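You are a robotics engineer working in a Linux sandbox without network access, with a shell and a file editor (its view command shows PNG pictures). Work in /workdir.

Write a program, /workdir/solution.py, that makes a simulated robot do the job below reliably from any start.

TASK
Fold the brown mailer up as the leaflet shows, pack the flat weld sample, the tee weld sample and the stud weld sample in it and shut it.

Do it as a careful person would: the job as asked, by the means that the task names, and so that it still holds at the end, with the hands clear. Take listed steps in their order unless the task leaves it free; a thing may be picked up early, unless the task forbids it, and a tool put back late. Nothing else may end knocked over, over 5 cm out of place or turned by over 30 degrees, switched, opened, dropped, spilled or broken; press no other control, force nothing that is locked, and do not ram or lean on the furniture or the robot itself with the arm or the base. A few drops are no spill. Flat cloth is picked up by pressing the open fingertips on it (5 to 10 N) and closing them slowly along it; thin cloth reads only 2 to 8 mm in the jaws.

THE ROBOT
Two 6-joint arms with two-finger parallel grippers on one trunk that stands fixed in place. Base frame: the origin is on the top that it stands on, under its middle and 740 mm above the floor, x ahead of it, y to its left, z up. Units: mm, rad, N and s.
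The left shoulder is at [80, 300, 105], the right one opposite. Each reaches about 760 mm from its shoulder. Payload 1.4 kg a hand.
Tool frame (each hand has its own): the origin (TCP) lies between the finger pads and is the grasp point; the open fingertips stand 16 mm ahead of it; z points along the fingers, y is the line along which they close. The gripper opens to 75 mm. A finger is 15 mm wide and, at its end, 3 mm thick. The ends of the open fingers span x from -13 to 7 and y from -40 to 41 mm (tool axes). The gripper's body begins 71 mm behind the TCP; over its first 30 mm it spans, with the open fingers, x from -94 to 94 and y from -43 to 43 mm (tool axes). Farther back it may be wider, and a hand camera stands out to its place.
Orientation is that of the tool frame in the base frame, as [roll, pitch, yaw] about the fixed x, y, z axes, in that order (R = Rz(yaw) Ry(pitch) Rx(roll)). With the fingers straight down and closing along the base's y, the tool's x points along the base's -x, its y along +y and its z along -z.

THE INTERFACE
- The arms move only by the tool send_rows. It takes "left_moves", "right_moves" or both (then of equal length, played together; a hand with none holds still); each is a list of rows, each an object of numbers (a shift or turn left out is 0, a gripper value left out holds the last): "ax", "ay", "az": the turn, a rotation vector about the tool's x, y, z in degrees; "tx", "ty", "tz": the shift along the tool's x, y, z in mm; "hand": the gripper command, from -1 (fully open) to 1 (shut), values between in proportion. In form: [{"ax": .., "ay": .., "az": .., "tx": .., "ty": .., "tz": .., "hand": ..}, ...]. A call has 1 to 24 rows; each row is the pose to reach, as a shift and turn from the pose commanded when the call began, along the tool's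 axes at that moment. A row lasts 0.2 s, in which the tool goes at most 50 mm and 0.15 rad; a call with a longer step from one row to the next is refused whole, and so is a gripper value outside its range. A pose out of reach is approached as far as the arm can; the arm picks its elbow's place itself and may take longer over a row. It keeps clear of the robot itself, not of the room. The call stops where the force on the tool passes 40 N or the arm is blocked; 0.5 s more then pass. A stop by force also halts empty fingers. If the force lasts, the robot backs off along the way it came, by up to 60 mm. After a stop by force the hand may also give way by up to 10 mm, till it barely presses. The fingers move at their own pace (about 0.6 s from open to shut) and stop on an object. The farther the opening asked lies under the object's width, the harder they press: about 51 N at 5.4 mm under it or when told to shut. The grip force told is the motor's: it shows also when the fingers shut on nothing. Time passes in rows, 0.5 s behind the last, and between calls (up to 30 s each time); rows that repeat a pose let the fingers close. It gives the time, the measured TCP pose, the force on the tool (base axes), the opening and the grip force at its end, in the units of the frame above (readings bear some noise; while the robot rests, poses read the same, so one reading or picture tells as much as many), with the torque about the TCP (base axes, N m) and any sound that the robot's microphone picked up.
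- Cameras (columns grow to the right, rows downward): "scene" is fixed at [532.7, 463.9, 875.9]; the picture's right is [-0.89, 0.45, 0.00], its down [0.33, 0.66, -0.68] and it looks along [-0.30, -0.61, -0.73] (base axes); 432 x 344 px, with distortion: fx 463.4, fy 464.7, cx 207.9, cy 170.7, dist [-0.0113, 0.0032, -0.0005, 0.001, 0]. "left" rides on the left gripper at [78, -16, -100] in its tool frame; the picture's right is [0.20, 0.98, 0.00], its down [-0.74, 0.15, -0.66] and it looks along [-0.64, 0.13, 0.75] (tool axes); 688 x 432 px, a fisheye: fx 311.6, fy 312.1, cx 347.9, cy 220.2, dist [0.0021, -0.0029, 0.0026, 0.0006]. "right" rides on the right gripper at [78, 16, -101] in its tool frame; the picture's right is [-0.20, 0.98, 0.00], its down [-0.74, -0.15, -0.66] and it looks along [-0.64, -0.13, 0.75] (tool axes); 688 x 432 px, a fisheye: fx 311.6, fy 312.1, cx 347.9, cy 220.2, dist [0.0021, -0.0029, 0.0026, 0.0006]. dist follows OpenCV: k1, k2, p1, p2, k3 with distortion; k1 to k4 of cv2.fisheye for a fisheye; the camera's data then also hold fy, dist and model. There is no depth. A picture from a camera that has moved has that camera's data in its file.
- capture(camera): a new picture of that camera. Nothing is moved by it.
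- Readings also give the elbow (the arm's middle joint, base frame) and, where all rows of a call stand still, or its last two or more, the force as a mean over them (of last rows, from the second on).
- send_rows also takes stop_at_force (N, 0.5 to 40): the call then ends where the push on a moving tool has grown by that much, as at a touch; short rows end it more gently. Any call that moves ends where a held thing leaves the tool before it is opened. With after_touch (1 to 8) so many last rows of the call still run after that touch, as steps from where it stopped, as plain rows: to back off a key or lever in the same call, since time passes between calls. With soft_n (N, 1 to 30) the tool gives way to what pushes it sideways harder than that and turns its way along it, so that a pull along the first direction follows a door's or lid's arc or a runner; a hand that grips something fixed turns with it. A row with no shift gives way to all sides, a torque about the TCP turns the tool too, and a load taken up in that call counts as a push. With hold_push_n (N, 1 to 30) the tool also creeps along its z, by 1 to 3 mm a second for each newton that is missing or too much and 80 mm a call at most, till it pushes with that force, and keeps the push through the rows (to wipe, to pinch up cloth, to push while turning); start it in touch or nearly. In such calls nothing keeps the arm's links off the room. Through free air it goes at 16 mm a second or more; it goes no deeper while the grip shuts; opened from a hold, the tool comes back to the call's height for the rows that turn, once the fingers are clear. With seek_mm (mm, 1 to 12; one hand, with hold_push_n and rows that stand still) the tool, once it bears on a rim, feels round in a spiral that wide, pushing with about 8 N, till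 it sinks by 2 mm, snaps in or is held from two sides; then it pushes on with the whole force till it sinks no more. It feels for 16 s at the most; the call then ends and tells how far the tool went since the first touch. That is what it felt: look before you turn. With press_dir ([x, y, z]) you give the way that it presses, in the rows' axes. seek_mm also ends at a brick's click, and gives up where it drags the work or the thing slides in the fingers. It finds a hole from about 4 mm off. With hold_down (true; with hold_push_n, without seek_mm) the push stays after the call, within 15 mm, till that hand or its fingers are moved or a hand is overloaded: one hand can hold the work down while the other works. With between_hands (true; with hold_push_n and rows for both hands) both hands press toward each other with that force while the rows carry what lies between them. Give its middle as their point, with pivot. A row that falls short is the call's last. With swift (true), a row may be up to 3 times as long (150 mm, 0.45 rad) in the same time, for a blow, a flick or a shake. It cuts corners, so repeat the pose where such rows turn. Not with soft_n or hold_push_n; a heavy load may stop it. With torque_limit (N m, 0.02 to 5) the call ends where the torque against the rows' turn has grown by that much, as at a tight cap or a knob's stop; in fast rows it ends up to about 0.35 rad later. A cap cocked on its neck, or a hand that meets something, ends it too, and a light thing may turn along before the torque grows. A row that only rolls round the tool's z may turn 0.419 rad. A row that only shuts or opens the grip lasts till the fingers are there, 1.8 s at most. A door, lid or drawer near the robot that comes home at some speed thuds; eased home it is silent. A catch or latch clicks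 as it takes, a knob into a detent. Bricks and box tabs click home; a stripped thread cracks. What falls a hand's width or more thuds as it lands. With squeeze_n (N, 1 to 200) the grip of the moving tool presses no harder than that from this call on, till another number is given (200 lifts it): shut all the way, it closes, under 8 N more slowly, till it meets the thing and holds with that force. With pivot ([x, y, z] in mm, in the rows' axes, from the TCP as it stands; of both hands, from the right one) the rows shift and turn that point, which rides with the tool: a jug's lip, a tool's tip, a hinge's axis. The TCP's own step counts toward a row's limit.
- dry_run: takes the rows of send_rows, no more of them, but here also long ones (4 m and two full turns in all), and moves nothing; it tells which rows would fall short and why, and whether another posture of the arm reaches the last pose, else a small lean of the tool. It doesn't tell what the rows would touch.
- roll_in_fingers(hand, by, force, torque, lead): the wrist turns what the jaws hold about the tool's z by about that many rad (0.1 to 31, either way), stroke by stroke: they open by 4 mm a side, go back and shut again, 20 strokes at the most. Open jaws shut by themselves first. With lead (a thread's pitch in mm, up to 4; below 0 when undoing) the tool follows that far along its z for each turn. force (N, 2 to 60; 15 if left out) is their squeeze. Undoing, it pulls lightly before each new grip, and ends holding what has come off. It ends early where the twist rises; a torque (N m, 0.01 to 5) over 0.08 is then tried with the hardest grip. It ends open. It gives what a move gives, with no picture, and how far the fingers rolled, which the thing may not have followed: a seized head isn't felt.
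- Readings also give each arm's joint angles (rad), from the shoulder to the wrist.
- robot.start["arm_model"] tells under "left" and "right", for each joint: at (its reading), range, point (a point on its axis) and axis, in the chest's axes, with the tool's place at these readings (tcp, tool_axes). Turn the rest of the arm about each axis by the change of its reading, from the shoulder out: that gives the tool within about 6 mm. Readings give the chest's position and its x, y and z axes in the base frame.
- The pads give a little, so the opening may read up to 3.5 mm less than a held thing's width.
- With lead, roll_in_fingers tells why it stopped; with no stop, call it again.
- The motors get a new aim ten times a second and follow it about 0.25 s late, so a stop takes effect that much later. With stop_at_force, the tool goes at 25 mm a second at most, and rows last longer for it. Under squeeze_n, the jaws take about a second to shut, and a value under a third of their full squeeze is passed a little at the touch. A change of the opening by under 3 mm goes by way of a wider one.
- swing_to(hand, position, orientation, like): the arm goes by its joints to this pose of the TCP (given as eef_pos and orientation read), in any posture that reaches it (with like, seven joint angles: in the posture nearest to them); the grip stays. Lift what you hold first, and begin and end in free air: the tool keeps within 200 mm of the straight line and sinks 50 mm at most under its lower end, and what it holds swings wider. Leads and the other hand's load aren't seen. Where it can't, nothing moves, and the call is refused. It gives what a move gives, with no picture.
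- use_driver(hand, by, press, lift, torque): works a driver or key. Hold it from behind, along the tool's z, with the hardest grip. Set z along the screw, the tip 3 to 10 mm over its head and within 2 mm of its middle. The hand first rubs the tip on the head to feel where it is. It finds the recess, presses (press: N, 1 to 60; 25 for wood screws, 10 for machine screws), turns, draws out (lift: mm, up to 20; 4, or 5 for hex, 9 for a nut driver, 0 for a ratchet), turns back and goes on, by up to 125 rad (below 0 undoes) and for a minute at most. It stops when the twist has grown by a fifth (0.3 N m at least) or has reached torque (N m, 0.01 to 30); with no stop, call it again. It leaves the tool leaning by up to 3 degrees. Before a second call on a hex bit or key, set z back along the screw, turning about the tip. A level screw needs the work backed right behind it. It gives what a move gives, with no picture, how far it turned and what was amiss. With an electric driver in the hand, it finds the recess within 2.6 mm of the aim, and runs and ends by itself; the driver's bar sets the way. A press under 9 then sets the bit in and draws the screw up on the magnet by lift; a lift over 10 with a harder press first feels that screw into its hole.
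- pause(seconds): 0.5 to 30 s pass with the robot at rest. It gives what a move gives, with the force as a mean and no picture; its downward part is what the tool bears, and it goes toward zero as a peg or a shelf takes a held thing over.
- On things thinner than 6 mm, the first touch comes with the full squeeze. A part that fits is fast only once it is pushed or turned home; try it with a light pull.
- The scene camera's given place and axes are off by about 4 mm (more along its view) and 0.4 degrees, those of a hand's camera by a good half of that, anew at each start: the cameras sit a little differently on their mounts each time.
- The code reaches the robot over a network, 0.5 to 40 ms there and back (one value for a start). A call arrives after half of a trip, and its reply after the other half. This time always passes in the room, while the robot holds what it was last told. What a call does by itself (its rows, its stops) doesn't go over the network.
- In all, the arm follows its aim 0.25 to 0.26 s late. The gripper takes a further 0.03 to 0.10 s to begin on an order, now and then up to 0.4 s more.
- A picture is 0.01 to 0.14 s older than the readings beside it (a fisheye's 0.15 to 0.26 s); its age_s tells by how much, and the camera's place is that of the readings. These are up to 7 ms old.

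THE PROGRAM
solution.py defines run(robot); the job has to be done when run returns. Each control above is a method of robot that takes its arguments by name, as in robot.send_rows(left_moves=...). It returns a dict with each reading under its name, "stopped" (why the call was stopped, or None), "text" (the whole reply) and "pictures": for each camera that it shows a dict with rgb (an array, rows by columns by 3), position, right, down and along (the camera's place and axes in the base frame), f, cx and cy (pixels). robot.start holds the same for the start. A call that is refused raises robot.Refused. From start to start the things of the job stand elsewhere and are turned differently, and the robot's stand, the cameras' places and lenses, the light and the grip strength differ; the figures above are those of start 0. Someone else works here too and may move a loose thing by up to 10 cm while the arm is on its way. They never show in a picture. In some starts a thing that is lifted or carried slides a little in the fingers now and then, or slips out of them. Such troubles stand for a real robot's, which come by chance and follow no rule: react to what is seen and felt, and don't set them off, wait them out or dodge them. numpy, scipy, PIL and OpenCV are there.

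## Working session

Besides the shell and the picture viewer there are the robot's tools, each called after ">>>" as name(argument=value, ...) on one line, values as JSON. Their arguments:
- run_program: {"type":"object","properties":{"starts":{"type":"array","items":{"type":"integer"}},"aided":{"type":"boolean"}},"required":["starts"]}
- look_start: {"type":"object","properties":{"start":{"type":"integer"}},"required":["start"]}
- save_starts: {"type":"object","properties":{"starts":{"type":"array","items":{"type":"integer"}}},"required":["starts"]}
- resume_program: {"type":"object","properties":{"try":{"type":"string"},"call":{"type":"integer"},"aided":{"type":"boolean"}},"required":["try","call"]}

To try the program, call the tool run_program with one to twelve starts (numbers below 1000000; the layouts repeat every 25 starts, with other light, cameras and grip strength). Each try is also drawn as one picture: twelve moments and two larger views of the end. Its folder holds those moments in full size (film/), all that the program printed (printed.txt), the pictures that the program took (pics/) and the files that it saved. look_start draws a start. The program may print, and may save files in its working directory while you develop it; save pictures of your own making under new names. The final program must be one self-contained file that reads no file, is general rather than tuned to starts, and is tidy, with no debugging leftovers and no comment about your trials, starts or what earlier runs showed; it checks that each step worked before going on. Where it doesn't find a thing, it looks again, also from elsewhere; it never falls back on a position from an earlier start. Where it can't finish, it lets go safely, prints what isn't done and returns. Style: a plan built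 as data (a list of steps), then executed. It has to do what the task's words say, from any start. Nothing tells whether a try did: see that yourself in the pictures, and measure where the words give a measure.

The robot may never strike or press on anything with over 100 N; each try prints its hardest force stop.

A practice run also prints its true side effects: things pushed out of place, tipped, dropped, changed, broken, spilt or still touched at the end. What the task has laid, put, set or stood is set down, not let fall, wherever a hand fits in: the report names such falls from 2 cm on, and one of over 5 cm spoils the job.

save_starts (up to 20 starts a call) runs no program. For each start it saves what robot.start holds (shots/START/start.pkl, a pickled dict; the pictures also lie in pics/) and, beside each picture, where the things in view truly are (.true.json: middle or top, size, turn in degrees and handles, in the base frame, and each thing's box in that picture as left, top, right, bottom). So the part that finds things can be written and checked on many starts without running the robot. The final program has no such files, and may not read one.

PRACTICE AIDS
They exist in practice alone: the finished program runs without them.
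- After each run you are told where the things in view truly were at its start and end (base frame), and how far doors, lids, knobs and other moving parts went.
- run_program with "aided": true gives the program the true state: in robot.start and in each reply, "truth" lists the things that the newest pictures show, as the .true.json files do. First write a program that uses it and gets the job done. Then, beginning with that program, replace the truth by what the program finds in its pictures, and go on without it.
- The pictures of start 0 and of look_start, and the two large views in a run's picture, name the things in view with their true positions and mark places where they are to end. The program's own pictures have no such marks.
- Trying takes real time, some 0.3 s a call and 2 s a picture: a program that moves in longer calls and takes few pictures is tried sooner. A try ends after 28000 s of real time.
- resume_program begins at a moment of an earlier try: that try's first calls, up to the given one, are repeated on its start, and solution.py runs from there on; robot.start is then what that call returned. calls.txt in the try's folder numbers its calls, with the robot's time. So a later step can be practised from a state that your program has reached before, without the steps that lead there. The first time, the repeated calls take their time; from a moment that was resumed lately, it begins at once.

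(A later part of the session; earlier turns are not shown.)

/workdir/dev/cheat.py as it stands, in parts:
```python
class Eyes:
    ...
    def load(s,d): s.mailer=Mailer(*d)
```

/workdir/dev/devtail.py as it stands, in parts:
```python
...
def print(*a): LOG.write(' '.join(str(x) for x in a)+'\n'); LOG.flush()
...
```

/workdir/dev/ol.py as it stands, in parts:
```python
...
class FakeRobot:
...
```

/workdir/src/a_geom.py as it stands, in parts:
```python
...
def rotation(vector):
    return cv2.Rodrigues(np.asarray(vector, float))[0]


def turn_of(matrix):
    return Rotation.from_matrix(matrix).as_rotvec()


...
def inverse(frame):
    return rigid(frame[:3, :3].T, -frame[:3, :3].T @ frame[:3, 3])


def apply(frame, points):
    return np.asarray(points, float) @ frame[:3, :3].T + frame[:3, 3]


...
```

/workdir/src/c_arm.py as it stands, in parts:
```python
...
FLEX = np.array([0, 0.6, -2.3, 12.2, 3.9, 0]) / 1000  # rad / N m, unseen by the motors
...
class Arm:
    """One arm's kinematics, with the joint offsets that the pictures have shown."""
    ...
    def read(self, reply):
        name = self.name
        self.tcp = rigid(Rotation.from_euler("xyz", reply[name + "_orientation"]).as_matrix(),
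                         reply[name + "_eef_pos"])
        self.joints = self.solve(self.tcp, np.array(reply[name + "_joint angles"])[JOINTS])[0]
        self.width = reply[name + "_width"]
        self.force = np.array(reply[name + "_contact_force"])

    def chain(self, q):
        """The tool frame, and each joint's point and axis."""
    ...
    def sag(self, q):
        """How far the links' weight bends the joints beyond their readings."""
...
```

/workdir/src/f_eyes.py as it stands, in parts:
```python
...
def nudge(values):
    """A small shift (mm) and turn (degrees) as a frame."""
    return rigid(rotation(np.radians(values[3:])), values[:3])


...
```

```bash
cd /workdir; cat src/f_eyes.py
```

```text
def make_marks():
    """Points along the flat blank's edges: (panel, panel across the edge or -1, x, y, outward x, outward y)."""
    names, marks = list(PANELS), []
    shapes = [np.float32(PANELS[name][3]) for name in names]
    for index, shape in enumerate(shapes):
        corners = shape if cv2.contourArea(shape, True) > 0 else shape[::-1]
        for a, b in zip(corners, np.roll(corners, -1, 0)):
            n, along = int(np.linalg.norm(b - a) / 5), unit(b - a)
            out = np.array([along[1], -along[0]])
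            for point in (a + (b - a) * (i + 0.5) / n for i in range(n)):
                across = next((k for k, outline in enumerate(shapes) if k != index
                               and cv2.pointPolygonTest(outline, tuple(point + 3.5 * out), False) >= 0), -1)
                if across < 0 or PANELS[names[across]][0] != names[index]:
                    marks.append((index, across, *point, *out))
    return np.array(marks)


def lineage(name):
    return [] if name == "floor" else [name] + lineage(PANELS[name][0])


def covered(mailer, eye, points):
    """Which points the mailer's panels hide from an eye."""
    hidden = np.zeros(len(points), bool)
    for name in PANELS:
        flat = inverse(mailer.panel(name))
        start, ends = apply(flat, eye), apply(flat, points)
        part = (CARD / 2 - start[2]) / (ends[:, 2] - start[2] + 1e-9)
        met = (start + part[:, None] * (ends - start))[:, :2]
        inside = (met @ HULLS[name][:, :2].T + HULLS[name][:, 2]).max(1) < 1.5
        hidden |= inside & (part > 0) & (part < 1) & (np.abs(ends[:, 2] - CARD / 2) > 2.5)
    return hidden


def shadowed(spheres, eye, points):
    """Which points these spheres hide from an eye."""
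    middles = spheres[:, :3] - eye
    clear = np.linalg.norm(middles, axis=1) > spheres[:, 3] + 22
    lengths = np.linalg.norm(points - eye, axis=1)[:, None]
    reach = (points - eye) / lengths @ middles[clear].T
    miss = (middles[clear] ** 2).sum(1) - reach ** 2
    return ((reach > 0) & (reach < lengths) & (miss < (spheres[clear, 3] + 1.5) ** 2)).any(1)


def nudge(values):
    """A small shift (mm) and turn (degrees) as a frame."""
    return rigid(rotation(np.radians(values[3:])), values[:3])


def twist(point, axis):
    """Turn and shift at the origin for one degree about an axis."""
    return np.radians(np.r_[axis, np.cross(point, axis)])


MARKS = make_marks()
OWNER, ACROSS = MARKS[:, 0].astype(int), MARKS[:, 1].astype(int)
IS_CREASE = np.array([k >= 0 and PANELS[list(PANELS)[i]][0] == list(PANELS)[k] for i, k in zip(OWNER, ACROSS)])
HULLS = {name: ConvexHull(panel[3]).equations for name, panel in PANELS.items()}
HANGS_ON = np.array([[hinge in lineage(name) for hinge in HINGES] for name in PANELS])

# What the pictures tell, and how well it is known beforehand (mm, degrees).
UNKNOWNS = {"place": [30, 30, 8], "angles": [0.2] * len(HINGES), "scene": [4] * 3 + [0.4] * 3,
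            "shake": [0.3] * 3 + [0.07] * 3}
for side in HANDS:
    UNKNOWNS |= {side: [2] * 3 + [0.25] * 3, side + " joints": [1.5, 1.5, 1.5, 2.7, 2.7, 2.7],
                 side + " play": [0.1, 0.1, 0.1, 0.3, 0.3, 0.3]}
ENDS = np.cumsum([len(spread) for spread in UNKNOWNS.values()])
PART = {name: np.arange(end - len(spread), end) for (name, spread), end in zip(UNKNOWNS.items(), ENDS)}


class Eyes:
    """A Kalman filter over the mailer's place and folds and the arms' and cameras' errors, fed by edges."""

    def __init__(self, rig):
        self.rig = rig
        self.state = np.zeros(ENDS[-1])
        self.doubt = np.diag(np.concatenate(list(UNKNOWNS.values())) ** 2)
        self.posture = {hand: arm.joints for hand, arm in rig.arms.items()}
        self.random = np.random.default_rng(0)
        self.support = {}

    @property
    def mailer(self):
        return Mailer(self.state[PART["place"]], dict(zip(HINGES, self.state[PART["angles"]])))

    def forget(self, indices, values, spreads):
        self.state[indices] = values
        self.doubt[indices, :] = self.doubt[:, indices] = 0
        self.doubt[indices, indices] = np.square(spreads)

    def expect(self, name, angle, spread=8):
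        """A crease has been worked and should now stand at about this angle."""
        self.forget([PART["angles"][HINGES.index(name)]], angle, spread)

    def spread(self, name):
        index = PART["angles"][HINGES.index(name)]
        return np.sqrt(self.doubt[index, index])

    def disturb(self, mm=3, degrees=1.2):
        """The mailer has been touched, so it may have slid."""
        self.doubt[PART["place"], PART["place"]] += np.square([mm, mm, degrees])

    def carried(self, motion, mm=4, degrees=2):
        """The mailer has gone along with a hand."""
        frame, place = motion @ self.mailer.frame(), self.mailer.place
        yaw = np.degrees(np.arctan2(frame[1, 0], frame[0, 0]))
        self.state[PART["place"]] = *frame[:2, 3], place[2] + wrap(yaw - place[2])
        self.disturb(mm, degrees)

    def camera(self, view, name):
        """The camera's true frame, and how each unknown moves it."""
        twists = np.zeros((len(self.state), 6))
        frame = view.given
        if name in HANDS:
            arm = self.rig.arms[name]
            errors = np.radians(self.state[PART[name + " joints"]] + self.state[PART[name + " play"]])
            tcp, points, axes = arm.chain(arm.joints + errors + arm.sag(arm.joints))
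            frame = tcp @ inverse(arm.tcp) @ frame
            twists[PART[name + " joints"]] = twists[PART[name + " play"]] = list(map(twist, points, axes))
        frame = frame @ nudge(self.state[PART[name]] + self.state[PART["shake"]])
        axes = frame[:3, :3].T
        twists[PART[name]] = twists[PART["shake"]] = np.vstack(
            [np.c_[0 * axes, axes], [twist(frame[:3, 3], axis) for axis in axes]])
        return frame, twists

    def obstacles(self):
        return np.vstack([POLE] + [arm.spheres() for arm in self.rig.arms.values()])

    def edges(self, view, name):
        """The mailer's edges that should show: points, their pixels and how the unknowns move these."""
        mailer, (camera, twists) = self.mailer, self.camera(view, name)
        frames, eye = np.array([mailer.panel(panel) for panel in PANELS]), camera[:3, 3]
        own, next_to = frames[OWNER], frames[ACROSS]
        flat = np.c_[MARKS[:, 2:4], np.full(len(MARKS), CARD / 2), np.ones(len(MARKS))]
        points, beside = (np.einsum("nij,nj->ni", f, flat)[:, :3] for f in (own, next_to))
        out, face = np.einsum("nij,nj->ni", own[:, :3, :2], MARKS[:, 4:]), own[:, :3, 2]
        along, sight = np.cross(face, out), eye - points
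        front, next_front = (np.sign((sight * f[:, :3, 2]).sum(1))[:, None] for f in (own, next_to))
        bend = np.degrees(np.arccos((face * next_to[:, :3, 2]).sum(1).clip(-1, 1)))
        narrow = np.array([panel[:3] in ("top", "inn") for panel in PANELS])[OWNER]
        scored = IS_CREASE & (bend < 10) & (front[:, 0] > 0) & ~narrow
        folded = IS_CREASE & (bend > 30)
        cut = ~IS_CREASE & ((ACROSS < 0) | (np.linalg.norm(points - beside, axis=1) > 6))
        thick = cut & ((sight * out).sum(1) > 0)
        lift = np.where(folded[:, None], (front * face + next_front * next_to[:, :3, 2]) * 0.75, front * face)
        points = points + CARD / 2 * lift * ~thick[:, None]

        def pixels(p):
            return view.pixels(apply(inverse(camera), p))

        at = pixels(points)
        flow = np.stack([pixels(points + step) - at for step in np.eye(3)], -1)
        tangent = np.einsum("nij,nj->ni", flow, along)
        scale = view.focus[0] / np.linalg.norm(sight, axis=1)
        normals = tangent[:, ::-1] * (1, -1) / np.linalg.norm(tangent, axis=1)[:, None]
        pull = np.einsum("ni,nij->nj", normals, flow)
        widths = thick * CARD * np.abs((pull * face).sum(1)) + scored * 6 * np.abs((pull * out).sum(1))
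        shown = ((scored & (widths > 3) | folded | cut) & (view.sample(view.usable, at) > 0.9) & (points[:, 2] > -1)
                 & (np.linalg.norm(tangent, axis=1) > 0.35 * scale)
                 & ~covered(mailer, eye, points) & ~shadowed(self.obstacles(), eye, points))
        wrench = np.c_[np.cross(points, pull), pull]
        moves = -wrench @ twists.T
        moves[:, PART["place"]] = np.c_[pull[:, :2], wrench @ twist(mailer.frame()[:3, 3], UP)]
        creases = [mailer.crease(hinge) for hinge in HINGES]
        moves[:, PART["angles"]] = wrench @ np.array([twist(c[:3, 3], -c[:3, 1]) for c in creases]).T * HANGS_ON[OWNER]
        noise = np.hypot(0.7, scale * np.select([cut, scored], [0.4, 0.7], 1.2))
        return SimpleNamespace(**{key: value[shown] for key, value in dict(
            points=points, out=out, at=at, normals=normals, widths=widths, scored=scored, cut=cut, moves=moves,
            noise=noise, owner=OWNER).items()})

    @staticmethod
    def matches(view, edges, windows):
        """For each edge point the four strongest edges across it: their offsets in pixels and strengths."""
        offsets = np.arange(-windows.max() - 1, windows.max() + 1.1, 0.5)
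        normals = edges.normals[:, None]
        line = edges.at[:, None] + normals * offsets[:, None]
        half = normals * np.maximum(edges.widths, 2)[:, None, None] / 2

        def slope(pixels, blur):
            return sum(view.slope(pixels + k * normals[..., ::-1] * (1, -1), normals, blur) for k in (-2, 0, 2)) / 3

        def band(blur):
            return np.sqrt(np.maximum(-slope(line - half, blur), 0) * np.maximum(slope(line + half, blur), 0))

        step = np.abs(slope(line, 0.9)) / 0.1
        thick = np.maximum(band(0.9) / 0.06, np.minimum(step, 1.2) * (edges.widths < 3)[:, None])
        strength = np.where(edges.scored[:, None], np.minimum(band(2.5) / 0.022, 1 + band(2.5)),
                            np.where(edges.widths[:, None] > 1, thick, step)) * view.sample(view.usable, line)
        peaks = (strength >= maximum_filter1d(strength, 7)) & (strength > 0.45) & (np.abs(offsets) < windows[:, None])
        best = np.argsort(-strength * peaks, axis=1)[:, :4]
        return offsets[best], np.take_along_axis(np.minimum(strength, 1.3) / 1.3 * peaks, best, 1)

    def roughly(self, view, name, prior, share):
        """Draws many guesses at the unknowns and closes in on those that put most edges on edges."""
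        edges = self.edges(view, name)
        values, vectors = np.linalg.eigh(self.doubt)
        root = vectors * np.sqrt(values.clip(1e-9))
        _, sizes, ways = np.linalg.svd(edges.moves @ root, full_matrices=False)
        ways = ways[:max(1, (sizes > 5).sum())].T
        effect = np.float32(edges.moves @ root @ ways)
        lead = ways.T @ np.linalg.solve(root, self.state - prior)
        offsets, strengths = map(np.float32, self.matches(
            view, edges, (3 * share * np.linalg.norm(effect, axis=1) + 4).clip(0, 70)))
        guesses = self.random.normal(0, 1.2 * share, (2500, ways.shape[1]))
        for _ in range(7):
            moved = np.float32(guesses) @ effect.T
            blur = np.maximum(0.3 * moved.std(0), 1.5)
            fit = np.max([s / (1 + ((moved - o) / blur) ** 2) for o, s in zip(offsets.T, strengths.T)], 0)
            order = np.argsort(((guesses + lead) ** 2).sum(1) - fit.sum(1))[:40]
            best = guesses[order]
            guesses = best[self.random.integers(0, 40, 900) * self.random.integers(1, 41, 900) // 40]
            guesses = guesses + self.random.normal(0, 0.6 / np.sqrt(40), (900, 40)) @ (best - best.mean(0))
        self.state += root @ ways @ best[:10].mean(0)

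    def finely(self, view, name, prior, window):
        """One robust least-squares step. Gives the edges, which of them were found, and the new doubt."""
        edges = self.edges(view, name)
        offsets, strengths = self.matches(view, edges, window * edges.noise + 1)
        nearest = (strengths / (1 + (offsets / window) ** 2)).argmax(1)[:, None]
        offsets, strengths = (np.take_along_axis(a, nearest, 1)[:, 0] for a in (offsets, strengths))
        known, step = np.linalg.inv(self.doubt), np.zeros(len(prior))
        for slack in (window / 2, window / 3, 1):
            misses = (offsets - edges.moves @ step) / edges.noise
            weights = strengths / (1 + (misses / slack) ** 2) ** 2 / (2 * edges.noise) ** 2
            doubt = np.linalg.inv(known + edges.moves.T * weights @ edges.moves)
            step = doubt @ (edges.moves.T @ (weights * offsets) + known @ (prior - self.state))
        self.state += step
        return edges, (strengths > 0) & (np.abs(misses) < 1.5), (doubt + doubt.T) / 2

    def fit(self, view, name, prior, share=1.0):
        """Fits the mailer to a picture. Gives False, and is back at the prior, where it doesn't match."""
        for stage, value in ((self.roughly, share), (self.roughly, 0.35 * share), (self.finely, 5),
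                             (self.finely, 3), (self.finely, 2.5)):
            if len(self.edges(view, name).at) < 30:
                self.state = prior
                return False
            result = stage(view, name, prior, value)
        edges, found, doubt = result
        self.support = {panel: (found[edges.owner == k].sum(), (edges.owner == k).sum())
                        for k, panel in enumerate(PANELS)}
        if found[edges.cut].mean() < 0.7 if edges.cut.sum() > 15 else found.mean() < 0.8:
            self.state = prior
            return False
        self.doubt = doubt
        return True

    def search(self, view, name, mm, degrees):
        """Looks for the mailer far from where it was, in a plan view of the picture."""
        camera, mailer, cell = self.camera(view, name)[0], self.mailer, 3
        frames = np.array([mailer.panel(panel) for panel in PANELS])[OWNER]
        points = np.einsum("nij,nj->ni", frames, np.c_[MARKS[:, 2:4], np.ones((len(MARKS), 2))])[:, :3]
        along = np.einsum("nij,nj->ni", frames[:, :3, :2], MARKS[:, :3:-1] * (-1, 1))
        use = ((ACROSS < 0) | IS_CREASE & (points[:, 2] > 20)) & (np.abs(along[:, 2]) < 0.3)
        use &= ~covered(mailer, camera[:3, 3], points)
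        arms, along, layers = (points - mailer.frame()[:3, 3])[use], along[use], np.round(points[use, 2] / 12)
        n, margin = mm // cell, 310 // cell
        steps = np.arange(-n - margin, n + margin + 1) * cell
        ground = np.stack(np.meshgrid(steps + mailer.place[0], steps + mailer.place[1], indexing="ij"), -1)
        maps = {}
        for layer in np.unique(layers):
            plane = np.dstack([ground, np.full(ground.shape[:2], 12 * layer + 2)])
            at = view.pixels(apply(inverse(camera), plane))
            level = cv2.GaussianBlur(view.sample(view.level, at), (0, 0), 0.9)
            usable = cv2.erode(view.sample(view.usable, at), np.ones((5, 5), np.uint8))
            dx, dy = np.gradient(level)
            for k in range(12):
                across, lengthwise = (np.abs(dx * cosd(15 * k + a) + dy * sind(15 * k + a)) for a in (90, 0))
                edge = np.float32(np.minimum((across - lengthwise) / 0.04, 1).clip(0) * usable)
                edge = cv2.dilate(edge, np.ones((3, 3), np.uint8))
                maps[layer, k] = edge - cv2.blur(edge, (15, 15))
        best = []
        for yaw in np.arange(-degrees, degrees + 1, 3):
            cells = np.round(apply(turn(UP, yaw), arms)[:, :2] / cell).astype(int) + margin
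            bins = np.round((np.degrees(np.arctan2(along[:, 1], along[:, 0])) + yaw) / 15).astype(int) % 12
            score = sum(maps[layer, k][i:i + 2 * n + 1, j:j + 2 * n + 1]
                        for (i, j), layer, k in list(zip(cells, layers, bins))[::2])
            i, j = np.unravel_index(score.argmax(), score.shape)
            best.append((score.max(), (i - n) * cell, (j - n) * cell, yaw))
        return mailer.place + max(best)[1:]

    def locate(self, view, name, mm, degrees):
        """Fits the mailer to a picture after a wide search. A small shift is put down to the camera."""
        state, doubt = self.state.copy(), self.doubt.copy()
        place = self.search(view, name, mm, degrees)
        self.state[PART["place"]] = place
        moves = self.edges(view, name).moves
        seen = moves @ (self.state - state)
        step = np.linalg.solve(np.linalg.inv(doubt) + moves.T @ moves / 900, moves.T @ seen / 900)
        if step @ np.linalg.solve(doubt, step) + np.sum((seen - moves @ step) ** 2) / 900 < 16:
            self.state, prior = state + step, state
        else:
            self.forget(PART["place"], place, [30, 30, 8])
            prior = self.state.copy()
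        if self.fit(view, name, prior, 0.5 if self.unaimed(name) else 0.25):
            return True
        self.state, self.doubt = state, doubt
        return False

    def unaimed(self, name):
        return name in HANDS and np.trace(self.doubt[np.ix_(*[PART[name + " joints"]] * 2)]) > 25

    def see_fingers(self, view, hand):
        """Learns from the open fingertips' pixels how the camera sits on its hand."""
        arm = self.rig.arms[hand]
        for sign in (-1, 1):
            tip = apply(inverse(view.given) @ arm.tcp, (6.5, sign * (arm.width / 2 + 1.5), 15.5))
            mount = self.state[PART[hand]]
            at = [view.pixels(apply(inverse(nudge(mount + step)), tip)) for step in np.vstack([np.zeros(6), np.eye(6)])]
            seen = view.fingertip(at[0])
            if seen is not None:
                moves = np.zeros((2, len(self.state)))
                moves[:, PART[hand]] = (at[1:] - at[0]).T
                gain = self.doubt @ moves.T @ np.linalg.inv(moves @ self.doubt @ moves.T + 0.5 * np.eye(2))
                self.state += gain @ (seen - at[0])
                self.doubt -= gain @ moves @ self.doubt

    def age(self, name):
        """Lets the passing errors fade as the arm moves, and the folded creases creep."""
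        self.forget(PART["shake"], 0, UNKNOWNS["shake"])
        bent = PART["angles"][np.abs(self.state[PART["angles"]]) > 3]
        self.doubt[bent, bent] += 1
        if name in HANDS:
            joints, play = self.rig.arms[name].joints, PART[name + " play"]
            kept = np.exp(-np.linalg.norm(joints - self.posture[name]) / 0.8)
            self.posture[name] = joints
            self.state[play] *= kept
            self.doubt[play, :] *= kept
            self.doubt[:, play] *= kept
            self.doubt[play, play] += (1 - kept ** 2) * np.square(UNKNOWNS[name + " play"])

    def tell_arms(self):
        for hand, arm in self.rig.arms.items():
            before = arm.tip()
            arm.offsets = np.radians(self.state[PART[hand + " joints"]] + self.state[PART[hand + " play"]])
            arm.goal = arm.tip() @ inverse(before) @ arm.goal

    def take(self, name):
        self.rig.wait(0.5)
        self.age(name)
        return View(self.rig.robot.capture(camera=name)["pictures"][name])

    def look(self, name):
        """Takes a picture and fits the mailer to it. Gives whether that worked."""
        view = self.take(name)
        seen = not self.unaimed(name) and self.fit(view, name, self.state.copy()) or self.locate(view, name, 120, 30)
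        self.tell_arms()
        return seen
```

```bash
cd /workdir; cat src/g_job.py src/h_pack.py dev/devtail.py dev/mk2 dev/fake2 dev/ol.py
```

```text
# ---------------------------------------------------------------- folding

ALONG = np.array([0.0, 1.0, 0.0])
SAMPLES = {"flat": (30, 4), "tee": (10, 1), "stud": (13, 1)}


def astride(crease, at, tilt, width, inside):
    """The inner fingertip on the parent panel by a crease, the jaws spanning the flap, tilted over it."""
    return crease @ shift(-inside, at, CARD / 2) @ fold(tilt) @ pose((width / 2, 0, 0), -UP, ALONG)


def clasp(crease, at, angle, radius):
    """The jaws about a flap, pointing at its crease."""
    return crease @ shift(0, at, 0) @ fold(angle) @ pose((radius, 0, 0), (-1, 0, 0), ALONG)


class Job:
    def __init__(self, robot):
        self.rig = Rig(robot)
        self.eyes = Eyes(self.rig)
        self.eyes.state[PART["place"]] = 300, 0, 0

    @property
    def mailer(self):
        return self.eyes.mailer

    def obstacles(self, *worked):
        """The pole and the edges of the standing panels, but for those being worked, as spheres."""
        frames = np.array([self.mailer.panel(name) for name in PANELS])[OWNER]
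        points = np.einsum("nij,nj->ni", frames, np.c_[MARKS[:, 2:4], np.ones((len(MARKS), 2))])[:, :3]
        free = np.array([not set(lineage(name)) & set(worked) for name in PANELS])[OWNER] & (points[:, 2] > 12)
        return np.vstack([POLE, np.c_[points, np.full(len(points), -3)][free][::2]])

    def see(self, hand):
        """Looks at the mailer from where a hand stands, else from higher up, else with the fixed camera."""
        if self.eyes.look(hand):
            return
        self.rig.rise(hand, self.rig.arms[hand].goal[2, 3] + 50)
        self.eyes.disturb(10, 4)
        if not self.eyes.look(hand):
            raise Trouble("the mailer isn't where it was")

    def find_mailer(self):
        eyes = self.eyes
        for hand in HANDS:
            eyes.see_fingers(View(self.rig.robot.start["pictures"][hand]), hand)
        if not eyes.locate(eyes.take("scene"), "scene", 480, 180):
            raise Trouble("the mailer isn't to be seen")

    def survey(self, hand):
        """Looks at the mailer from several sides, which shows how far the arm's readings are off."""
        rig, base = self.rig, self.rig.arms[hand].points[0] * (1, 1, 0)
        for roll, tilt, back in ((0, 8, 70), (80, 12, 60), (0, 35, 200), (-80, 12, 60)):
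            aim = apply(self.mailer.frame(), (0, 40, 0))
            ahead = unit(aim - base)
            facing = apply(turn(UP, roll), ahead)
            away = aim - back * facing - base
            reaches = sorted(range(220, 500, 40), key=lambda reach: abs(reach - np.linalg.norm(away)))
            tips = (pose(base + unit(away) * reach + 130 * UP, ahead * sind(lean) - UP * cosd(lean), -facing)
                    for reach in reaches for lean in (tilt, tilt + 12))
            tip = next((tip for tip in tips if rig.room(hand, [tip], width=75) > 12), None)
            if tip is not None:
                rig.make_way(hand, [tip])
                rig.travel(hand, tip, 75, over=120)
                self.eyes.look(hand)

    def hold_flap(self, hand, name, hold, radius):
        """Grips a standing flap from above, at a pose in the mailer's frame."""
        rig = self.rig
        rig.travel(hand, shift(z=85 - radius) @ self.mailer.frame() @ hold, 60, over=100)
        self.see(hand)
        rig.move(hand, [self.mailer.frame() @ hold], rest=1)
        if not 1 < rig.grip(hand, 0) < 6:
            raise Trouble("the %s hand has missed the %s" % (hand, name))

    def drag(self, goal):
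        """Takes the mailer to a place by its front wall."""
        rig, here = self.rig, self.mailer.place
        way = np.r_[np.subtract(goal, here)[:2], wrap(goal[2] - here[2])]
        places = [planar(*(here + way * part)) for part in np.linspace(0, 1, 7)]
        holds = {at: clasp(CREASE["front"], at, 90, 42) for at in (25, -25, 60, -60)}
        hand, at, flip = rig.choose({at: [place @ hold for place in places] for at, hold in holds.items()})
        hold = holds[at] @ flip
        rig.make_way(hand, [place @ hold for place in places])
        self.hold_flap(hand, "front", hold, 42)
        before = rig.arms[hand].tip()
        rig.move(hand, [shift(z=2) @ place @ hold for place in places[1:]] + [places[-1] @ hold], mm=22, degrees=5,
                 rest=1)
        self.eyes.carried(rig.arms[hand].tip() @ inverse(before))
        rig.grip(hand, 50)
        rig.rise(hand, 90)

    def raise_flap(self, names, spots, length, wanted):
        """Prises a flat flap up with one hand and creases it, so that it stands by itself."""
        rig, name = self.rig, names[0]
        crease = self.mailer.crease(name)
        ways = {at: [astride(crease, at, -3, 75, 10), astride(crease, at, 40, 55, 10),
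                     clasp(crease, at, 120, length - 18), clasp(crease, at, 150, length - 18)] for at in spots}
        hand, at, flip = rig.choose(ways, obstacles=self.obstacles(name))
        rig.make_way(hand, [tip @ flip for tip in ways[at]])
        rig.travel(hand, shift(z=65) @ astride(crease, at, 0, 75, 10) @ flip, 75, over=90)
        for _ in range(7):
            self.see(hand)
            angle = sum(self.mailer.angles[n] for n in names)
            if angle > wanted:
                return
            crease = self.mailer.crease(name) @ shift(y=at)
            if angle < 17:
                guess = self.prise(hand, crease, flip, angle, length)
            else:
                guess = self.overfold(hand, crease, flip, angle, length)
            for n in names:
                self.eyes.expect(n, guess / len(names), 10 / len(names) ** 0.5)
            self.eyes.disturb(4, 1.5)
            rig.move(hand, [shift(z=45 + 0.5 * guess) @ astride(crease, 0, 0, 75, 10) @ flip], 75)
        raise Trouble("the %s doesn't stay up" % name)

    def prise(self, hand, crease, flip, angle, length):
        """One finger pins the card by the crease and the other lifts the flap's edge. Gives the likely set."""
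        rig, down = self.rig, -20 * UP
        inside = min(11, 70.5 - length * cosd(angle))
        opening = min(75, length * cosd(angle) + inside + 4.5)

        def at(tilt, width):
            return astride(crease, 0, tilt, width, inside) @ flip

        rig.move(hand, [shift(z=9) @ at(-3, opening)], opening, rest=1)
        rig.settle(hand)
        rig.move(hand, [at(-3, opening)], push=down, mm=4, rest=1)
        width = rig.grip(hand, length - 14, 14)
        rig.move(hand, [at(16, width)], push=down, degrees=3)
        tilt = 16
        if rig.arms[hand].width > length - 8:
            width, tilt = rig.arms[hand].width, 40
            rig.move(hand, [at(tilt, width - 6)], push=down, degrees=3, rest=15)
        rig.move(hand, [at(tilt, 75)], 75, push=down, rest=1, squeeze_n=200)
        rig.move(hand, [shift(z=15) @ at(tilt, 75)])
        return max(angle, tilt / 2)

    def grab(self, hand, crease, flip, angle, length):
        """Closes the rising jaws on a slanting flap's end, which stands it up. Gives the radius of the grip."""
        rig, overlap = self.rig, min(20, length * sind(angle) - 3)

        def at(slant, lead):
            tip = length * sind(slant) - overlap
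            middle = (tip * cosd(slant) / sind(slant) + length * cosd(slant)) / 2
            return crease @ pose((middle, 0, tip + lead), -UP, ALONG) @ flip

        span = 3 + overlap * cosd(angle) / sind(angle)
        rig.move(hand, [shift(z=overlap + 8) @ at(angle, 0), at(angle, 0)], max(span + 16, 36), rest=1)
        widths = np.linspace(span, 3, int(span / 6) + 1)
        tips = [at(np.degrees(np.arctan2(overlap, width - 3)), 2) for width in widths]
        rig.move(hand, [at(angle, 0), *tips, tips[-1]], [span + 4, span + 4, *widths[:-1], 0], mm=8, rest=1)
        return length - overlap + 2

    def overfold(self, hand, crease, flip, angle, length):
        """Folds a flap far over between the jaws and holds it till its crease has set. Gives the likely set."""
        rig = self.rig
        radius = self.grab(hand, crease, flip, angle, length)
        caught = 1 < rig.arms[hand].width < 6
        if caught:
            rig.move(hand, [clasp(crease, 0, a, radius) @ flip for a in (105, 120, 135, 151)], degrees=5.1)
            rig.wait(14)
            rig.move(hand, [clasp(crease, 0, a, radius) @ flip for a in (135, 120, 105, 90)], degrees=7.6)
        rig.grip(hand, 50)
        rig.rise(hand, length + 15)
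        return 85 if caught else angle + 10

    def carry(self, hand, name, goal):
        """Sets a sample down at a place."""
        rig, (across, weight) = self.rig, SAMPLES[name]
        hold = pose((0, 0, 5), -UP, np.array([1.0, 0, 0]))
        hold = hold @ rig.choose({0: [self.eyes.samples[name] @ hold, goal @ hold]}, [hand])[2]
        rig.make_way(hand, [self.eyes.samples[name] @ hold, goal @ hold])
        rig.travel(hand, shift(z=70) @ self.eyes.samples[name] @ hold, across + 30, over=100)
        self.eyes.look(hand)
        grasp = self.eyes.samples[name] @ hold
        rig.move(hand, [shift(z=28) @ grasp], rest=1)
        rig.move(hand, [grasp], mm=12, rest=1)
        rig.settle(hand, 2)
        width = rig.grip(hand, 0)
        rig.move(hand, [shift(z=20) @ grasp], push=weight * UP, mm=10)
        rig.travel(hand, shift(z=20) @ goal @ hold, over=80, push=weight * UP)
        self.eyes.look(hand)
        rig.move(hand, [goal @ hold], mm=6, rest=2)
        rig.grip(hand, across + 20)
        rig.rise(hand, 70)
        self.eyes.look(hand)

# ================= DEV =================
import pickle, os
np.set_printoptions(suppress=True, precision=1, linewidth=200)
LOG=open('log.txt','w')
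def print(*a): LOG.write(' '.join(str(x) for x in a)+'\n'); LOG.flush()
NAMES={'front wall':'front','back wall':'back','lid':'lid','tuck flap':'tuck'}
for _s,_n in(('+','right'),('-','left')): NAMES.update({f'{_n} lid wing':'wing'+_s,f'{_n} back ear':'back ear'+_s,f'{_n} front ear':'front ear'+_s,f'{_n} outer wall':'outer'+_s,f'{_n} wall top':'top'+_s,f'{_n} inner wall':'inner'+_s})
CAL={3:dict(right=[0.37,-0.35,1.4,-0.36,0.23,0.03],left=[-1.03,1.58,-1.44,4.2,3.87,0.97])}
class Dev: truth=Mailer(); things={}; seen=set(); shots=[]; marks=[]; calls=0; clock=0; shown={}; V=1; tilt=0; z=2
def note_truth(r):
    if 'truth' not in r: return
    Dev.seen=set()
    for t in r['truth']:
        n=t['name'].replace('brown mailer ',''); Dev.things[n]=t
        if n in NAMES: Dev.truth.angles[NAMES[n]]=t['now']; Dev.seen.add(NAMES[n])
        if n=='brown mailer': Dev.truth.place=np.array([*t['centre'][:2],t['yaw']],float); Dev.tilt=t['tilt']; Dev.z=t['centre'][2]; Dev.seen.add('floor')
def changes():
    out=[]; p=Dev.truth.place; o=Dev.shown.get('p')
    if o is None or np.hypot(*(p-o)[:2])>1.5 or abs(p[2]-o[2])>1.5: Dev.shown['p']=p.copy(); out.append('M%d,%d,%d'%tuple(p))
    if Dev.tilt>1 or Dev.z>3: out.append(f't{Dev.tilt}z{Dev.z:.0f}')
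    for n,a in Dev.truth.angles.items():
        if abs(a-Dev.shown.get(n,0))>1.9: Dev.shown[n]=a; out.append(f"{n.replace('front ear','fe').replace('back ear','be')}={a:.0f}")
    return ' '.join(out)
def I(v): return ','.join('%d'%round(x) for x in v)
_take=Rig.take
def take(s,r):
    Dev.reply=r; Dev.calls+=1; Dev.clock=r['clock']; note_truth(r); n=len(s.sounds); _take(s,r)
    odd=[(k,v) for k,v in r.items() if not k.startswith(('left_','right_','chest','clock','text','stopped','truth','pictures','stops so')) and 'allow a turn' not in k]
    if odd: print('  ',odd)
    return r
Rig.take=take
_send=Rig.send
def send(s,hand,frames,width=None,**o):
    a=s.arms[hand]; g=a.goal; stop=_send(s,hand,frames,width,**o); M=inverse(Dev.truth.frame()); c=changes()
    gap=clearance(s.arms['left'].spheres(),s.arms['right'].spheres())
    if Dev.V>1 or c or stop or gap<10: print(Dev.calls,hand[0],I(apply(M,g[:3,3])),'e',I(M[:3,:3]@(a.tip()[:3,3]-g[:3,3])),'F',I(M[:3,:3]@a.force),'w%.1f'%a.width,c,'GAP%d'%gap if gap<10 else '',('STOP '+stop[:90]) if stop else '')
    return stop
Rig.send=send
_wait=Rig.wait
def wait(s,t): _wait(s,t); c=changes(); c and print(Dev.calls,'wait',c)
Rig.wait=wait
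def mark(job,label):
    rig=job.rig; label and print('==',Dev.calls,label,'t=%.0f'%Dev.clock)
    Dev.marks.append(dict(calls=Dev.calls,clock=Dev.clock,label=label,arms={h:dict(a.__dict__) for h,a in rig.arms.items()},push=dict(rig.push),eyes={k:v for k,v in job.eyes.__dict__.items() if k!='rig'},job={k:v for k,v in job.__dict__.items() if k not in('rig','eyes')},truth=(Dev.truth.place.copy(),dict(Dev.truth.angles)),things=dict(Dev.things)))
    Dev.marks[-1]=pickle.loads(pickle.dumps(Dev.marks[-1])); pickle.dump(Dev.marks,open('marks.pkl','wb'))
def begin(robot,run=None):
    import glob
    if run: robot.start.setdefault('arm_model',pickle.load(open('/workdir/shots/%d/start.pkl'%(int(run.split('start')[1])%25),'rb'))['arm_model'])
    note_truth(robot.start); job=Dev.job=Job(robot)
    if run:
        m=[m for m in pickle.load(open(f'/workdir/runs/{run}/marks.pkl','rb')) if abs(m['clock']-robot.start['clock'])<.3][-1]
        for h,a in job.rig.arms.items(): a.__dict__.update(m['arms'][h])
        job.rig.push=m['push']; job.eyes.__dict__.update(m['eyes']); job.__dict__.update(m['job']); Dev.calls=m['calls']; Dev.truth=Mailer(*m['truth']); Dev.things=m['things']; note_truth(robot.start); Dev.clock=m['clock']; changes()
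    return job
def do(job,steps):
    try:
        for s in steps: getattr(job,s[0])(*s[1:]); mark(job,s[:3])
    except Trouble as e: print('TROUBLE',e); mark(job,'trouble')
def _samples(s):
    out={}
    for n in('flat','tee','stud'):
        t=Dev.things.get(n+' weld sample')
        if t: out[n]=shift(z=max(0,t['foot_top_z'][0]))@planar(*t['centre'][:2],t['yaw']+(90 if n=='tee' else 0))
    return out
if not hasattr(Eyes,'find_sample'): Eyes.samples=property(_samples)
def etake(s,cam):
    rig=s.rig; rig.wait(0.5); s.age(cam); r=rig.robot.capture(camera=cam); Dev.calls+=1; note_truth(r); v=View(r['pictures'][cam])
    Dev.shots.append(dict(call=Dev.calls,cam=cam,pic={k:v for k,v in r['pictures'][cam].items() if k!='rgb'},q={h:a.joints.copy() for h,a in rig.arms.items()},w={h:a.width for h,a in rig.arms.items()},truth=(Dev.truth.place.copy(),dict(Dev.truth.angles)),seen=set(Dev.seen),things=dict(Dev.things),prior=(s.state.copy(),s.doubt.copy())))
    pickle.dump(Dev.shots,open('shots.pkl','wb')); return v
Eyes.take=etake
_look=Eyes.look
def look(s,cam,*a,**k):
    ok=_look(s,cam,*a,**k); m=s.mailer; T=Dev.truth; Dev.shots[-1]['post']=(s.state.copy(),ok)
    bad=' '.join('%s:%.0f/%.0f'%(n,m.angles[n],T.angles[n]) for n in HINGES if n in Dev.seen and abs(m.angles[n]-T.angles[n])>2.5)
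    d=m.place-T.place; d[2]=wrap(d[2])
    print(Dev.calls,'look',cam[0],'' if ok else 'FAILED','%d/%d'%tuple(np.sum(list(s.support.values()) or [(0,0)],0)),'d',I(d),bad,changes()); mark(Dev.job,None); return ok
Eyes.look=look
#!/bin/bash
# mk2 [cheat] < experiment : solution.py = src + dev tail + experiment
cd /workdir; cat src/[a-y]_*.py dev/devtail.py $([ -n "$1" ] && echo dev/cheat.py) - > solution.py; python3 -m py_compile solution.py
#!/usr/bin/env python3
# fake2 start [run call]: offline pass of solution.py with a perfect robot and blind eyes; prints margins per step
import sys,os,pickle,json,glob,numpy as np
os.makedirs('/tmp/fake',exist_ok=True); os.chdir('/tmp/fake')
G={'__name__':'x'}; exec(compile(open('/workdir/solution.py').read(),'solution.py','exec'),G); globals().update({k:v for k,v in G.items() if k not in('print','__name__')})
n=int(sys.argv[1]); st=pickle.load(open(f'/workdir/shots/{n%25}/start.pkl','rb')); T={}
for f in glob.glob(f'/workdir/shots/{n%25}/pics/*.true.json'):
    t=json.load(open(f)); T.update({x['name']:x for x in (t if isinstance(t,list) else t['things'])})
st['truth']=list(T.values())
class R:
    Refused=Exception
    def __init__(s):
        s.start=st; s.a={h:Arm(st,h) for h in HANDS}; s.clock=0; s.pics=0; s.reset()
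        if len(sys.argv)>2:
            m=[m for m in pickle.load(open(glob.glob(f'/workdir/runs/{sys.argv[2]}*/marks.pkl')[0],'rb')) if m['calls']==int(sys.argv[3])][-1]
            for h in HANDS: s.a[h].__dict__.update(m['arms'][h])
            s.clock=m['clock']; s.start=dict(st,**s.reply()); s.start.pop('truth')
    def reset(s): s.w=dict(gap=999,pole=999,table=999,short=0)
    def reply(s):
        r=dict(clock=s.clock,stopped=None,text='')
        for h,a in s.a.items():
            q=np.zeros(7); q[JOINTS]=a.joints; t=a.chain(a.joints)[0]
            r.update({h+'_eef_pos':t[:3,3],h+'_orientation':Rotation.from_matrix(t[:3,:3]).as_euler('xyz'),h+'_joint angles':q,h+'_width':a.width,h+'_contact_force':np.zeros(3),h+'_wrist_torque':np.zeros(3),h+'_finger_force':0})
        return r
    def send_rows(s,left_moves=None,right_moves=None,**o):
        M={h:m for h,m in(('left',left_moves),('right',right_moves)) if m}; c0={h:s.a[h].commanded for h in M}
        for i in range(len(list(M.values())[0])):
            for h in M:
                a=s.a[h]; m=M[h][i]; t=c0[h]@rigid(rotation(np.radians([m['ax'],m['ay'],m['az']])),[m['tx'],m['ty'],m['tz']]); d=apart(a.commanded,t); assert d[0]<=50 and d[1]<8.59,d
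                a.commanded=t; q=a.solve(t,a.joints)[0]; a.joints=np.clip(q,a.range[:,0],a.range[:,1]); s.w['short']=max(s.w['short'],np.degrees(abs(q-a.joints).max()))
                if 'hand' in m: a.width=max(2.5,37.5*(1-m['hand']))+(9 if 14==o.get('squeeze_n') else 0)
                a.offsets=JOB[0].rig.arms[h].offsets; S=a.spheres(); s.w['pole']=min(s.w['pole'],clearance(S,POLE)); Z=S[:-2][S[:-2,3]>7]; s.w['table']=min(s.w['table'],(Z[:,2]-Z[:,3]).min())
            s.w['gap']=min(s.w['gap'],clearance(s.a['left'].spheres(),s.a['right'].spheres())); s.clock+=.2
        s.clock+=.5; return s.reply()
    def pause(s,seconds): s.clock+=seconds; return s.reply()
    def capture(s,camera): s.pics+=1; return dict(pictures=st['pictures'])
JOB=[]; _init=Job.__init__
def init(s,r): _init(s,r); JOB.append(s)
Job.__init__=init; r=R()
def look(s,cam,*a,**k): r.pics+=1; Dev.truth=s.mailer; return True
def locate(s,*a): s.state[:3]=Dev.truth.place; return True
Eyes.look=look; Eyes.locate=locate; Eyes.fit=lambda *a:True
_prise=Job.prise
Job.prise=lambda *a:_prise(*a)*0+20
if len(sys.argv)==2: Eyes.see_fingers=lambda *a:None
def mark(job,label): print(Dev.calls,label,'t=%.0f pics=%d'%(r.clock,r.pics),{k:round(v) for k,v in r.w.items()}); r.reset()
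G['mark']=mark; G['print']=lambda *a:print(*a) if str(a[0]).startswith(('TROU','#')) else None
G['FAKE']=1; G['run'](r)
# offline helpers
import glob,pickle,json,time,sys
exec(''.join(open(f).read() for f in sorted(glob.glob('/workdir/src/[a-y]_*.py'))))
np.set_printoptions(suppress=True,precision=1,linewidth=200)
class FakeRobot:
    def __init__(s,start): s.start=pickle.load(open(f'/workdir/shots/{start%25}/start.pkl','rb'))
def truth0(start):
    T={}
    for f in glob.glob(f'/workdir/shots/{start}/pics/*.true.json'):
        t=json.load(open(f)); t=t if isinstance(t,list) else t['things']
        T.update({x['name']:x for x in t})
    return T
def draw(eyes,view,name):
    im=np.ascontiguousarray(view.rgb[...,::-1].astype(np.uint8)); e=eyes.edges(view,name)
    if len(e.at):
        o,s=eyes.matches(view,e,1.5*e.noise+.6)
        for a,f,c in zip(e.at,s.max(1)>0,e.cut): cv2.circle(im,tuple(int(v) for v in np.round(a*8)),7,((0,255,0) if c else (255,200,0)) if f else (0,0,255),-1,cv2.LINE_AA,3)
    return im
def grid(ims,c,s=1):
    ims=[cv2.resize(i,None,fx=s,fy=s,interpolation=cv2.INTER_AREA) for i in ims]; H=max(i.shape[0] for i in ims); W=max(i.shape[1] for i in ims); out=np.zeros((H*-(-len(ims)//c),W*c,3),np.uint8)
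    for k,i in enumerate(ims): out[k//c*H:k//c*H+i.shape[0],k%c*W:k%c*W+i.shape[1]]=i
    cv2.imwrite('/tmp/m.png',out)
def loadrun(run):
    d=glob.glob(f'/workdir/runs/{run}*')[0]; S=pickle.load(open(d+'/shots.pkl','rb'))
    F=sorted([f for f in glob.glob(d+'/pics/*.png') if '/000_' not in f],key=lambda f:int(f.split('/')[-1].split('_')[0]))[-len(S):]
    for s,f in zip(S,F): s['pic']['rgb']=cv2.imread(f)[...,::-1].copy()
    return int(d.split('start')[-1]),S
def setarms(rig,s):
    for h,a in rig.arms.items(): a.joints=s['q'][h]; a.width=s['w'][h]; a.tcp=a.chain(a.joints)[0]
```

```bash
cd /workdir; ls /tmp/*.pkl /tmp/t*.py; cat /tmp/t4.py; ls runs
```

```text
/tmp/D.pkl
/tmp/fits.pkl
/tmp/fits2.pkl
/tmp/free.pkl
/tmp/shots.pkl
/tmp/t.py
/tmp/t1.py
/tmp/t2.py
/tmp/t3.py
/tmp/t4.py
exec(open('/workdir/dev/ol.py').read())
# free camera pose per picture against the true blank
out={}
for run in('028_start3','028_start13'):
    st,S=loadrun(run); r=FakeRobot(st); L=[]
    for s in S[1:]:
        rig=Rig(r); e=Eyes(rig); h=s['cam']; setarms(rig,s); v=View(s['pic'])
        e.forget(PART['place'],s['truth'][0],[.01,.01,.01]); e.forget(PART['angles'],0,.01)
        ok=e.locate(v,h,90,15); 
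        if not ok: ok=e.fit(v,h,e.state.copy())
        ed=e.edges(v,h); 
        if ok:
            e.forget(PART['shake'],e.state[PART['shake']],[10,10,10,3,3,3]); ok=e.fit(v,h,e.state.copy(),.1)
        ed=e.edges(v,h); o,g=e.matches(v,ed,1.5*ed.noise+.6); w=(g.max(1)>0)/(2*ed.noise)**2; J=ed.moves[:,PART['shake']]
        cam=e.camera(v,h)[0]; cam=planar(*s['truth'][0])@inverse(e.mailer.frame())@cam
        L.append(dict(h=h,q=s['q'][h],ok=ok,cam=cam,given=v.given,H=J.T*w@J,n=(w>0).sum(),N=len(w),place=s['truth'][0]))
    print(run,[(int(x['ok']),int(x['n']),x['N']) for x in L]); out[st]=L
pickle.dump(out,open('/tmp/free.pkl','wb'))
003_start0
004_start3
005_start3
006_start13
006_start3
007_start3
008_start3
009_start3
010_start3
011_start3
012_start3
013_start3
014_start3
015_start3
016_start3
017_start3
018_start3
019_start3
020_start3
021_start3
022_start3
023_start3
024_start3
025_start3
026_start3
027_start3
027_start7
028_start13
028_start3
```

```bash
cd /workdir; cp /tmp/free.pkl dev/free028.pkl; cat > /tmp/t5.py <<'E'
exec(open('/workdir/dev/ol.py').read())
from scipy.optimize import least_squares
np.set_printoptions(precision=2)
D=pickle.load(open('/workdir/dev/free028.pkl','rb'))
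def torque(arm,q):
    global FLEX
    F=FLEX; FLEX=np.ones(6); t=arm.sag(q); FLEX=F; return t
def build(st,h):
    arm=Arm(FakeRobot(st).start,h); L=[x for x in D[st] if x['h']==h and x['ok']]
    prev=arm.home
    for x in L:
        x['tq']=torque(arm,x['q']); x['mount']=inverse(arm.chain(x['q'])[0])@x['given']; x['dir']=np.sign(x['q']-prev); prev=x['q']
        w,V=np.linalg.eigh(x['H']); x['R']=(V*np.sqrt(w.clip(0))).T
    return arm,L
def predict(arm,x,P):
    q=x['q']; dq=np.radians(P['off'])+P.get('gain',0)*(q-arm.home)/100+(FLEX+P.get('flex',0)/1000)*x['tq']+np.radians(P.get('back',0)*x['dir']+P.get('gsign',0)*np.tanh(x['tq']/0.05))
    if 'sin' in P: dq=dq+np.radians(P['sin']*np.sin(q)+P['cos']*np.cos(q))
    if 'sin2' in P: dq=dq+np.radians(P['sin2']*np.sin(2*q)+P['cos2']*np.cos(2*q))
    a=arm
    if 'pts' in P or 'axs' in P:
        import copy; a=copy.copy(arm)
        if 'pts' in P: a.points=arm.points+P['pts'].reshape(6,3)
        if 'axs' in P: a.axes=np.array([rotation(np.radians(v))@u for v,u in zip(P['axs'].reshape(6,3),arm.axes)])
    T=a.chain(q+dq)[0]
    if 'base' in P: T=nudge(P['base'])@T
    return T@x['mount']@nudge(P['mount'])
SD=dict(off=[2]*6,mount=[2]*3+[.25]*3,gain=[2]*6,flex=[2,2,2,10,10,10],back=[.5]*6,gsign=[.5]*6,sin=[1.]*6,cos=[1.]*6,sin2=[1.]*6,cos2=[1.]*6,pts=[2]*18,axs=[.5]*18,base=[4]*3+[.5]*3)
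def fit(arm,L,keys):
    sd=np.concatenate([SD[k] for k in keys]); ends=np.cumsum([len(SD[k]) for k in keys])
    def P(v): return {k:(v*sd)[e-len(SD[k]):e] for k,e in zip(keys,ends)}
    def dev(v):
        p=P(v); out=[]
        for x in L:
            d=inverse(x['cam'])@predict(arm,x,p); out.append(np.r_[d[:3,3],np.degrees(turn_of(d[:3,:3]))])
        return np.array(out)
    def res(v): return np.r_[np.concatenate([x['W']@d for x,d in zip(L,dev(v))]),v]
    for x in L:
        C=np.linalg.inv(x['H']+1e-4*np.eye(6))+np.diag(np.square([.5]*3+[.1]*3)); w,V=np.linalg.eigh(C); x['W']=(V/np.sqrt(w)).T
    s=least_squares(res,np.zeros(len(sd))); p=P(s.x)
    tips=[]
    for x in L:
        m=x['mount']@nudge(p['mount']); tips.append(apply(predict(arm,x,p)@inverse(m),(0,0,16))-apply(x['cam']@inverse(m),(0,0,16)))
    return 2*s.cost,p,dev(s.x),np.array(tips)
if __name__=='__main__':
  for st,h in((3,'left'),(3,'right'),(13,'left')):
    arm,L=build(st,h); print(st,h,len(L))
    for extra in([],['gain'],['flex'],['back'],['gsign'],['sin','cos'],['sin2','cos2'],['pts'],['axs'],['base']):
        c,p,d,t=fit(arm,L,['off','mount']+extra); print('  ',extra,'chi2 %.0f'%c,'tip rms',np.sqrt((t**2).mean(0)),*[p[k] for k in (extra or ['off','mount']) if k not in('pts','axs')])
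E
python3 /tmp/t5.py
```

```text
3 left 20
   [] chi2 2224 tip rms [3.11 3.42 3.79] [-1.08  1.82 -1.66  4.16  3.78  0.01] [-3.7  -3.65 -2.22 -0.17 -0.13  0.14]
   ['gain'] chi2 1623 tip rms [2.45 2.74 2.18] [-0.97 -2.79 -0.25 -0.74  0.78  0.03]
   ['flex'] chi2 1636 tip rms [2.46 3.07 2.01] [-0.   -3.02  8.82 -1.79 -7.92 -1.73]
   ['back'] chi2 1987 tip rms [2.92 3.16 3.57] [-0.17 -0.21  0.02 -0.14 -0.08 -0.09]
   ['gsign'] chi2 2199 tip rms [3.04 3.38 3.77] [-0.    0.11 -0.1   0.2  -0.    0.1 ]
   ['sin', 'cos'] chi2 1572 tip rms [2.4  2.78 2.1 ] [-0.12 -1.46 -1.48 -0.44  1.61  0.1 ] [ 0.75  1.33  0.26  0.07 -0.01  0.25]
   ['sin2', 'cos2'] chi2 1562 tip rms [2.38 2.78 2.1 ] [ 0.1  -0.85  0.21 -0.35  0.07  0.07] [ 0.39  0.56  0.38  0.36 -0.62  0.05]
   ['pts'] chi2 315 tip rms [0.74 0.7  0.7 ]
   ['axs'] chi2 1658 tip rms [2.75 2.94 2.98]
   ['base'] chi2 153 tip rms [0.68 0.61 0.8 ] [13.7  -2.11 -5.39  0.36 -0.47 -1.13]
3 right 20
   [] chi2 348 tip rms [1.42 0.76 1.25] [-0.2  -0.05  1.28 -0.27  0.08  0.41] [ 2.91  0.64 -0.53 -0.28  0.03 -0.09]
   ['gain'] chi2 272 tip rms [1.15 0.88 1.25] [ 0.81 -0.49 -0.3   0.33  0.61 -0.02]
   ['flex'] chi2 321 tip rms [1.33 0.72 1.07] [-0.    0.13  5.45 -4.87 -2.93 -7.72]
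   ['back'] chi2 336 tip rms [1.37 0.84 1.24] [ 0.06  0.01 -0.02  0.02  0.03 -0.01]
   ['gsign'] chi2 326 tip rms [1.31 0.74 1.36] [ 0.   -0.    0.07  0.14  0.06 -0.39]
   ['sin', 'cos'] chi2 252 tip rms [1.1  0.77 1.19] [ 0.07 -0.3  -0.31 -0.58  0.73  0.01] [-0.74 -0.6   0.28 -0.52 -0.44 -0.04]
   ['sin2', 'cos2'] chi2 245 tip rms [1.1  0.77 1.16] [-0.07 -0.19  0.16 -0.57 -0.24  0.07] [-0.34 -0.27 -0.    0.35 -0.27 -0.04]
   ['pts'] chi2 164 tip rms [0.76 0.63 0.77]
   ['axs'] chi2 72 tip rms [0.69 0.58 0.5 ]
   ['base'] chi2 69 tip rms [0.62 0.55 0.46] [ 1.09 -1.13 -3.65 -0.15 -1.02  0.05]
13 left 20
   [] chi2 236 tip rms [1.04 0.68 1.4 ] [-0.52  0.33  0.81  0.6  -0.17  1.48] [-1.01 -1.05 -2.13 -0.01  0.04  0.05]
   ['gain'] chi2 218 tip rms [0.94 0.76 1.27] [ 0.38 -0.78 -0.34 -0.25 -0.13  0.09]
   ['flex'] chi2 221 tip rms [1.02 0.66 1.28] [-0.   -0.36  3.8  -2.87  2.9   3.11]
   ['back'] chi2 193 tip rms [1.03 0.62 1.24] [-0.05 -0.04  0.06  0.01 -0.1   0.03]
   ['gsign'] chi2 229 tip rms [1.01 0.68 1.39] [-0.    0.02  0.04  0.02  0.09  0.12]
   ['sin', 'cos'] chi2 210 tip rms [0.94 0.73 1.24] [ 0.4  -0.32 -0.67 -0.04 -0.09  0.06] [ 0.06  0.69  0.16  0.16  0.07 -0.2 ]
   ['sin2', 'cos2'] chi2 208 tip rms [0.92 0.71 1.24] [0.25 0.02 0.04 0.11 0.01 0.06] [-0.2   0.5   0.35 -0.02  0.04 -0.08]
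   ['pts'] chi2 178 tip rms [0.84 0.53 1.09]
   ['axs'] chi2 111 tip rms [0.9  0.74 0.6 ]
   ['base'] chi2 102 tip rms [0.8  0.61 0.51] [ 3.82  1.44 -3.88  0.22 -0.97 -0.25]
```

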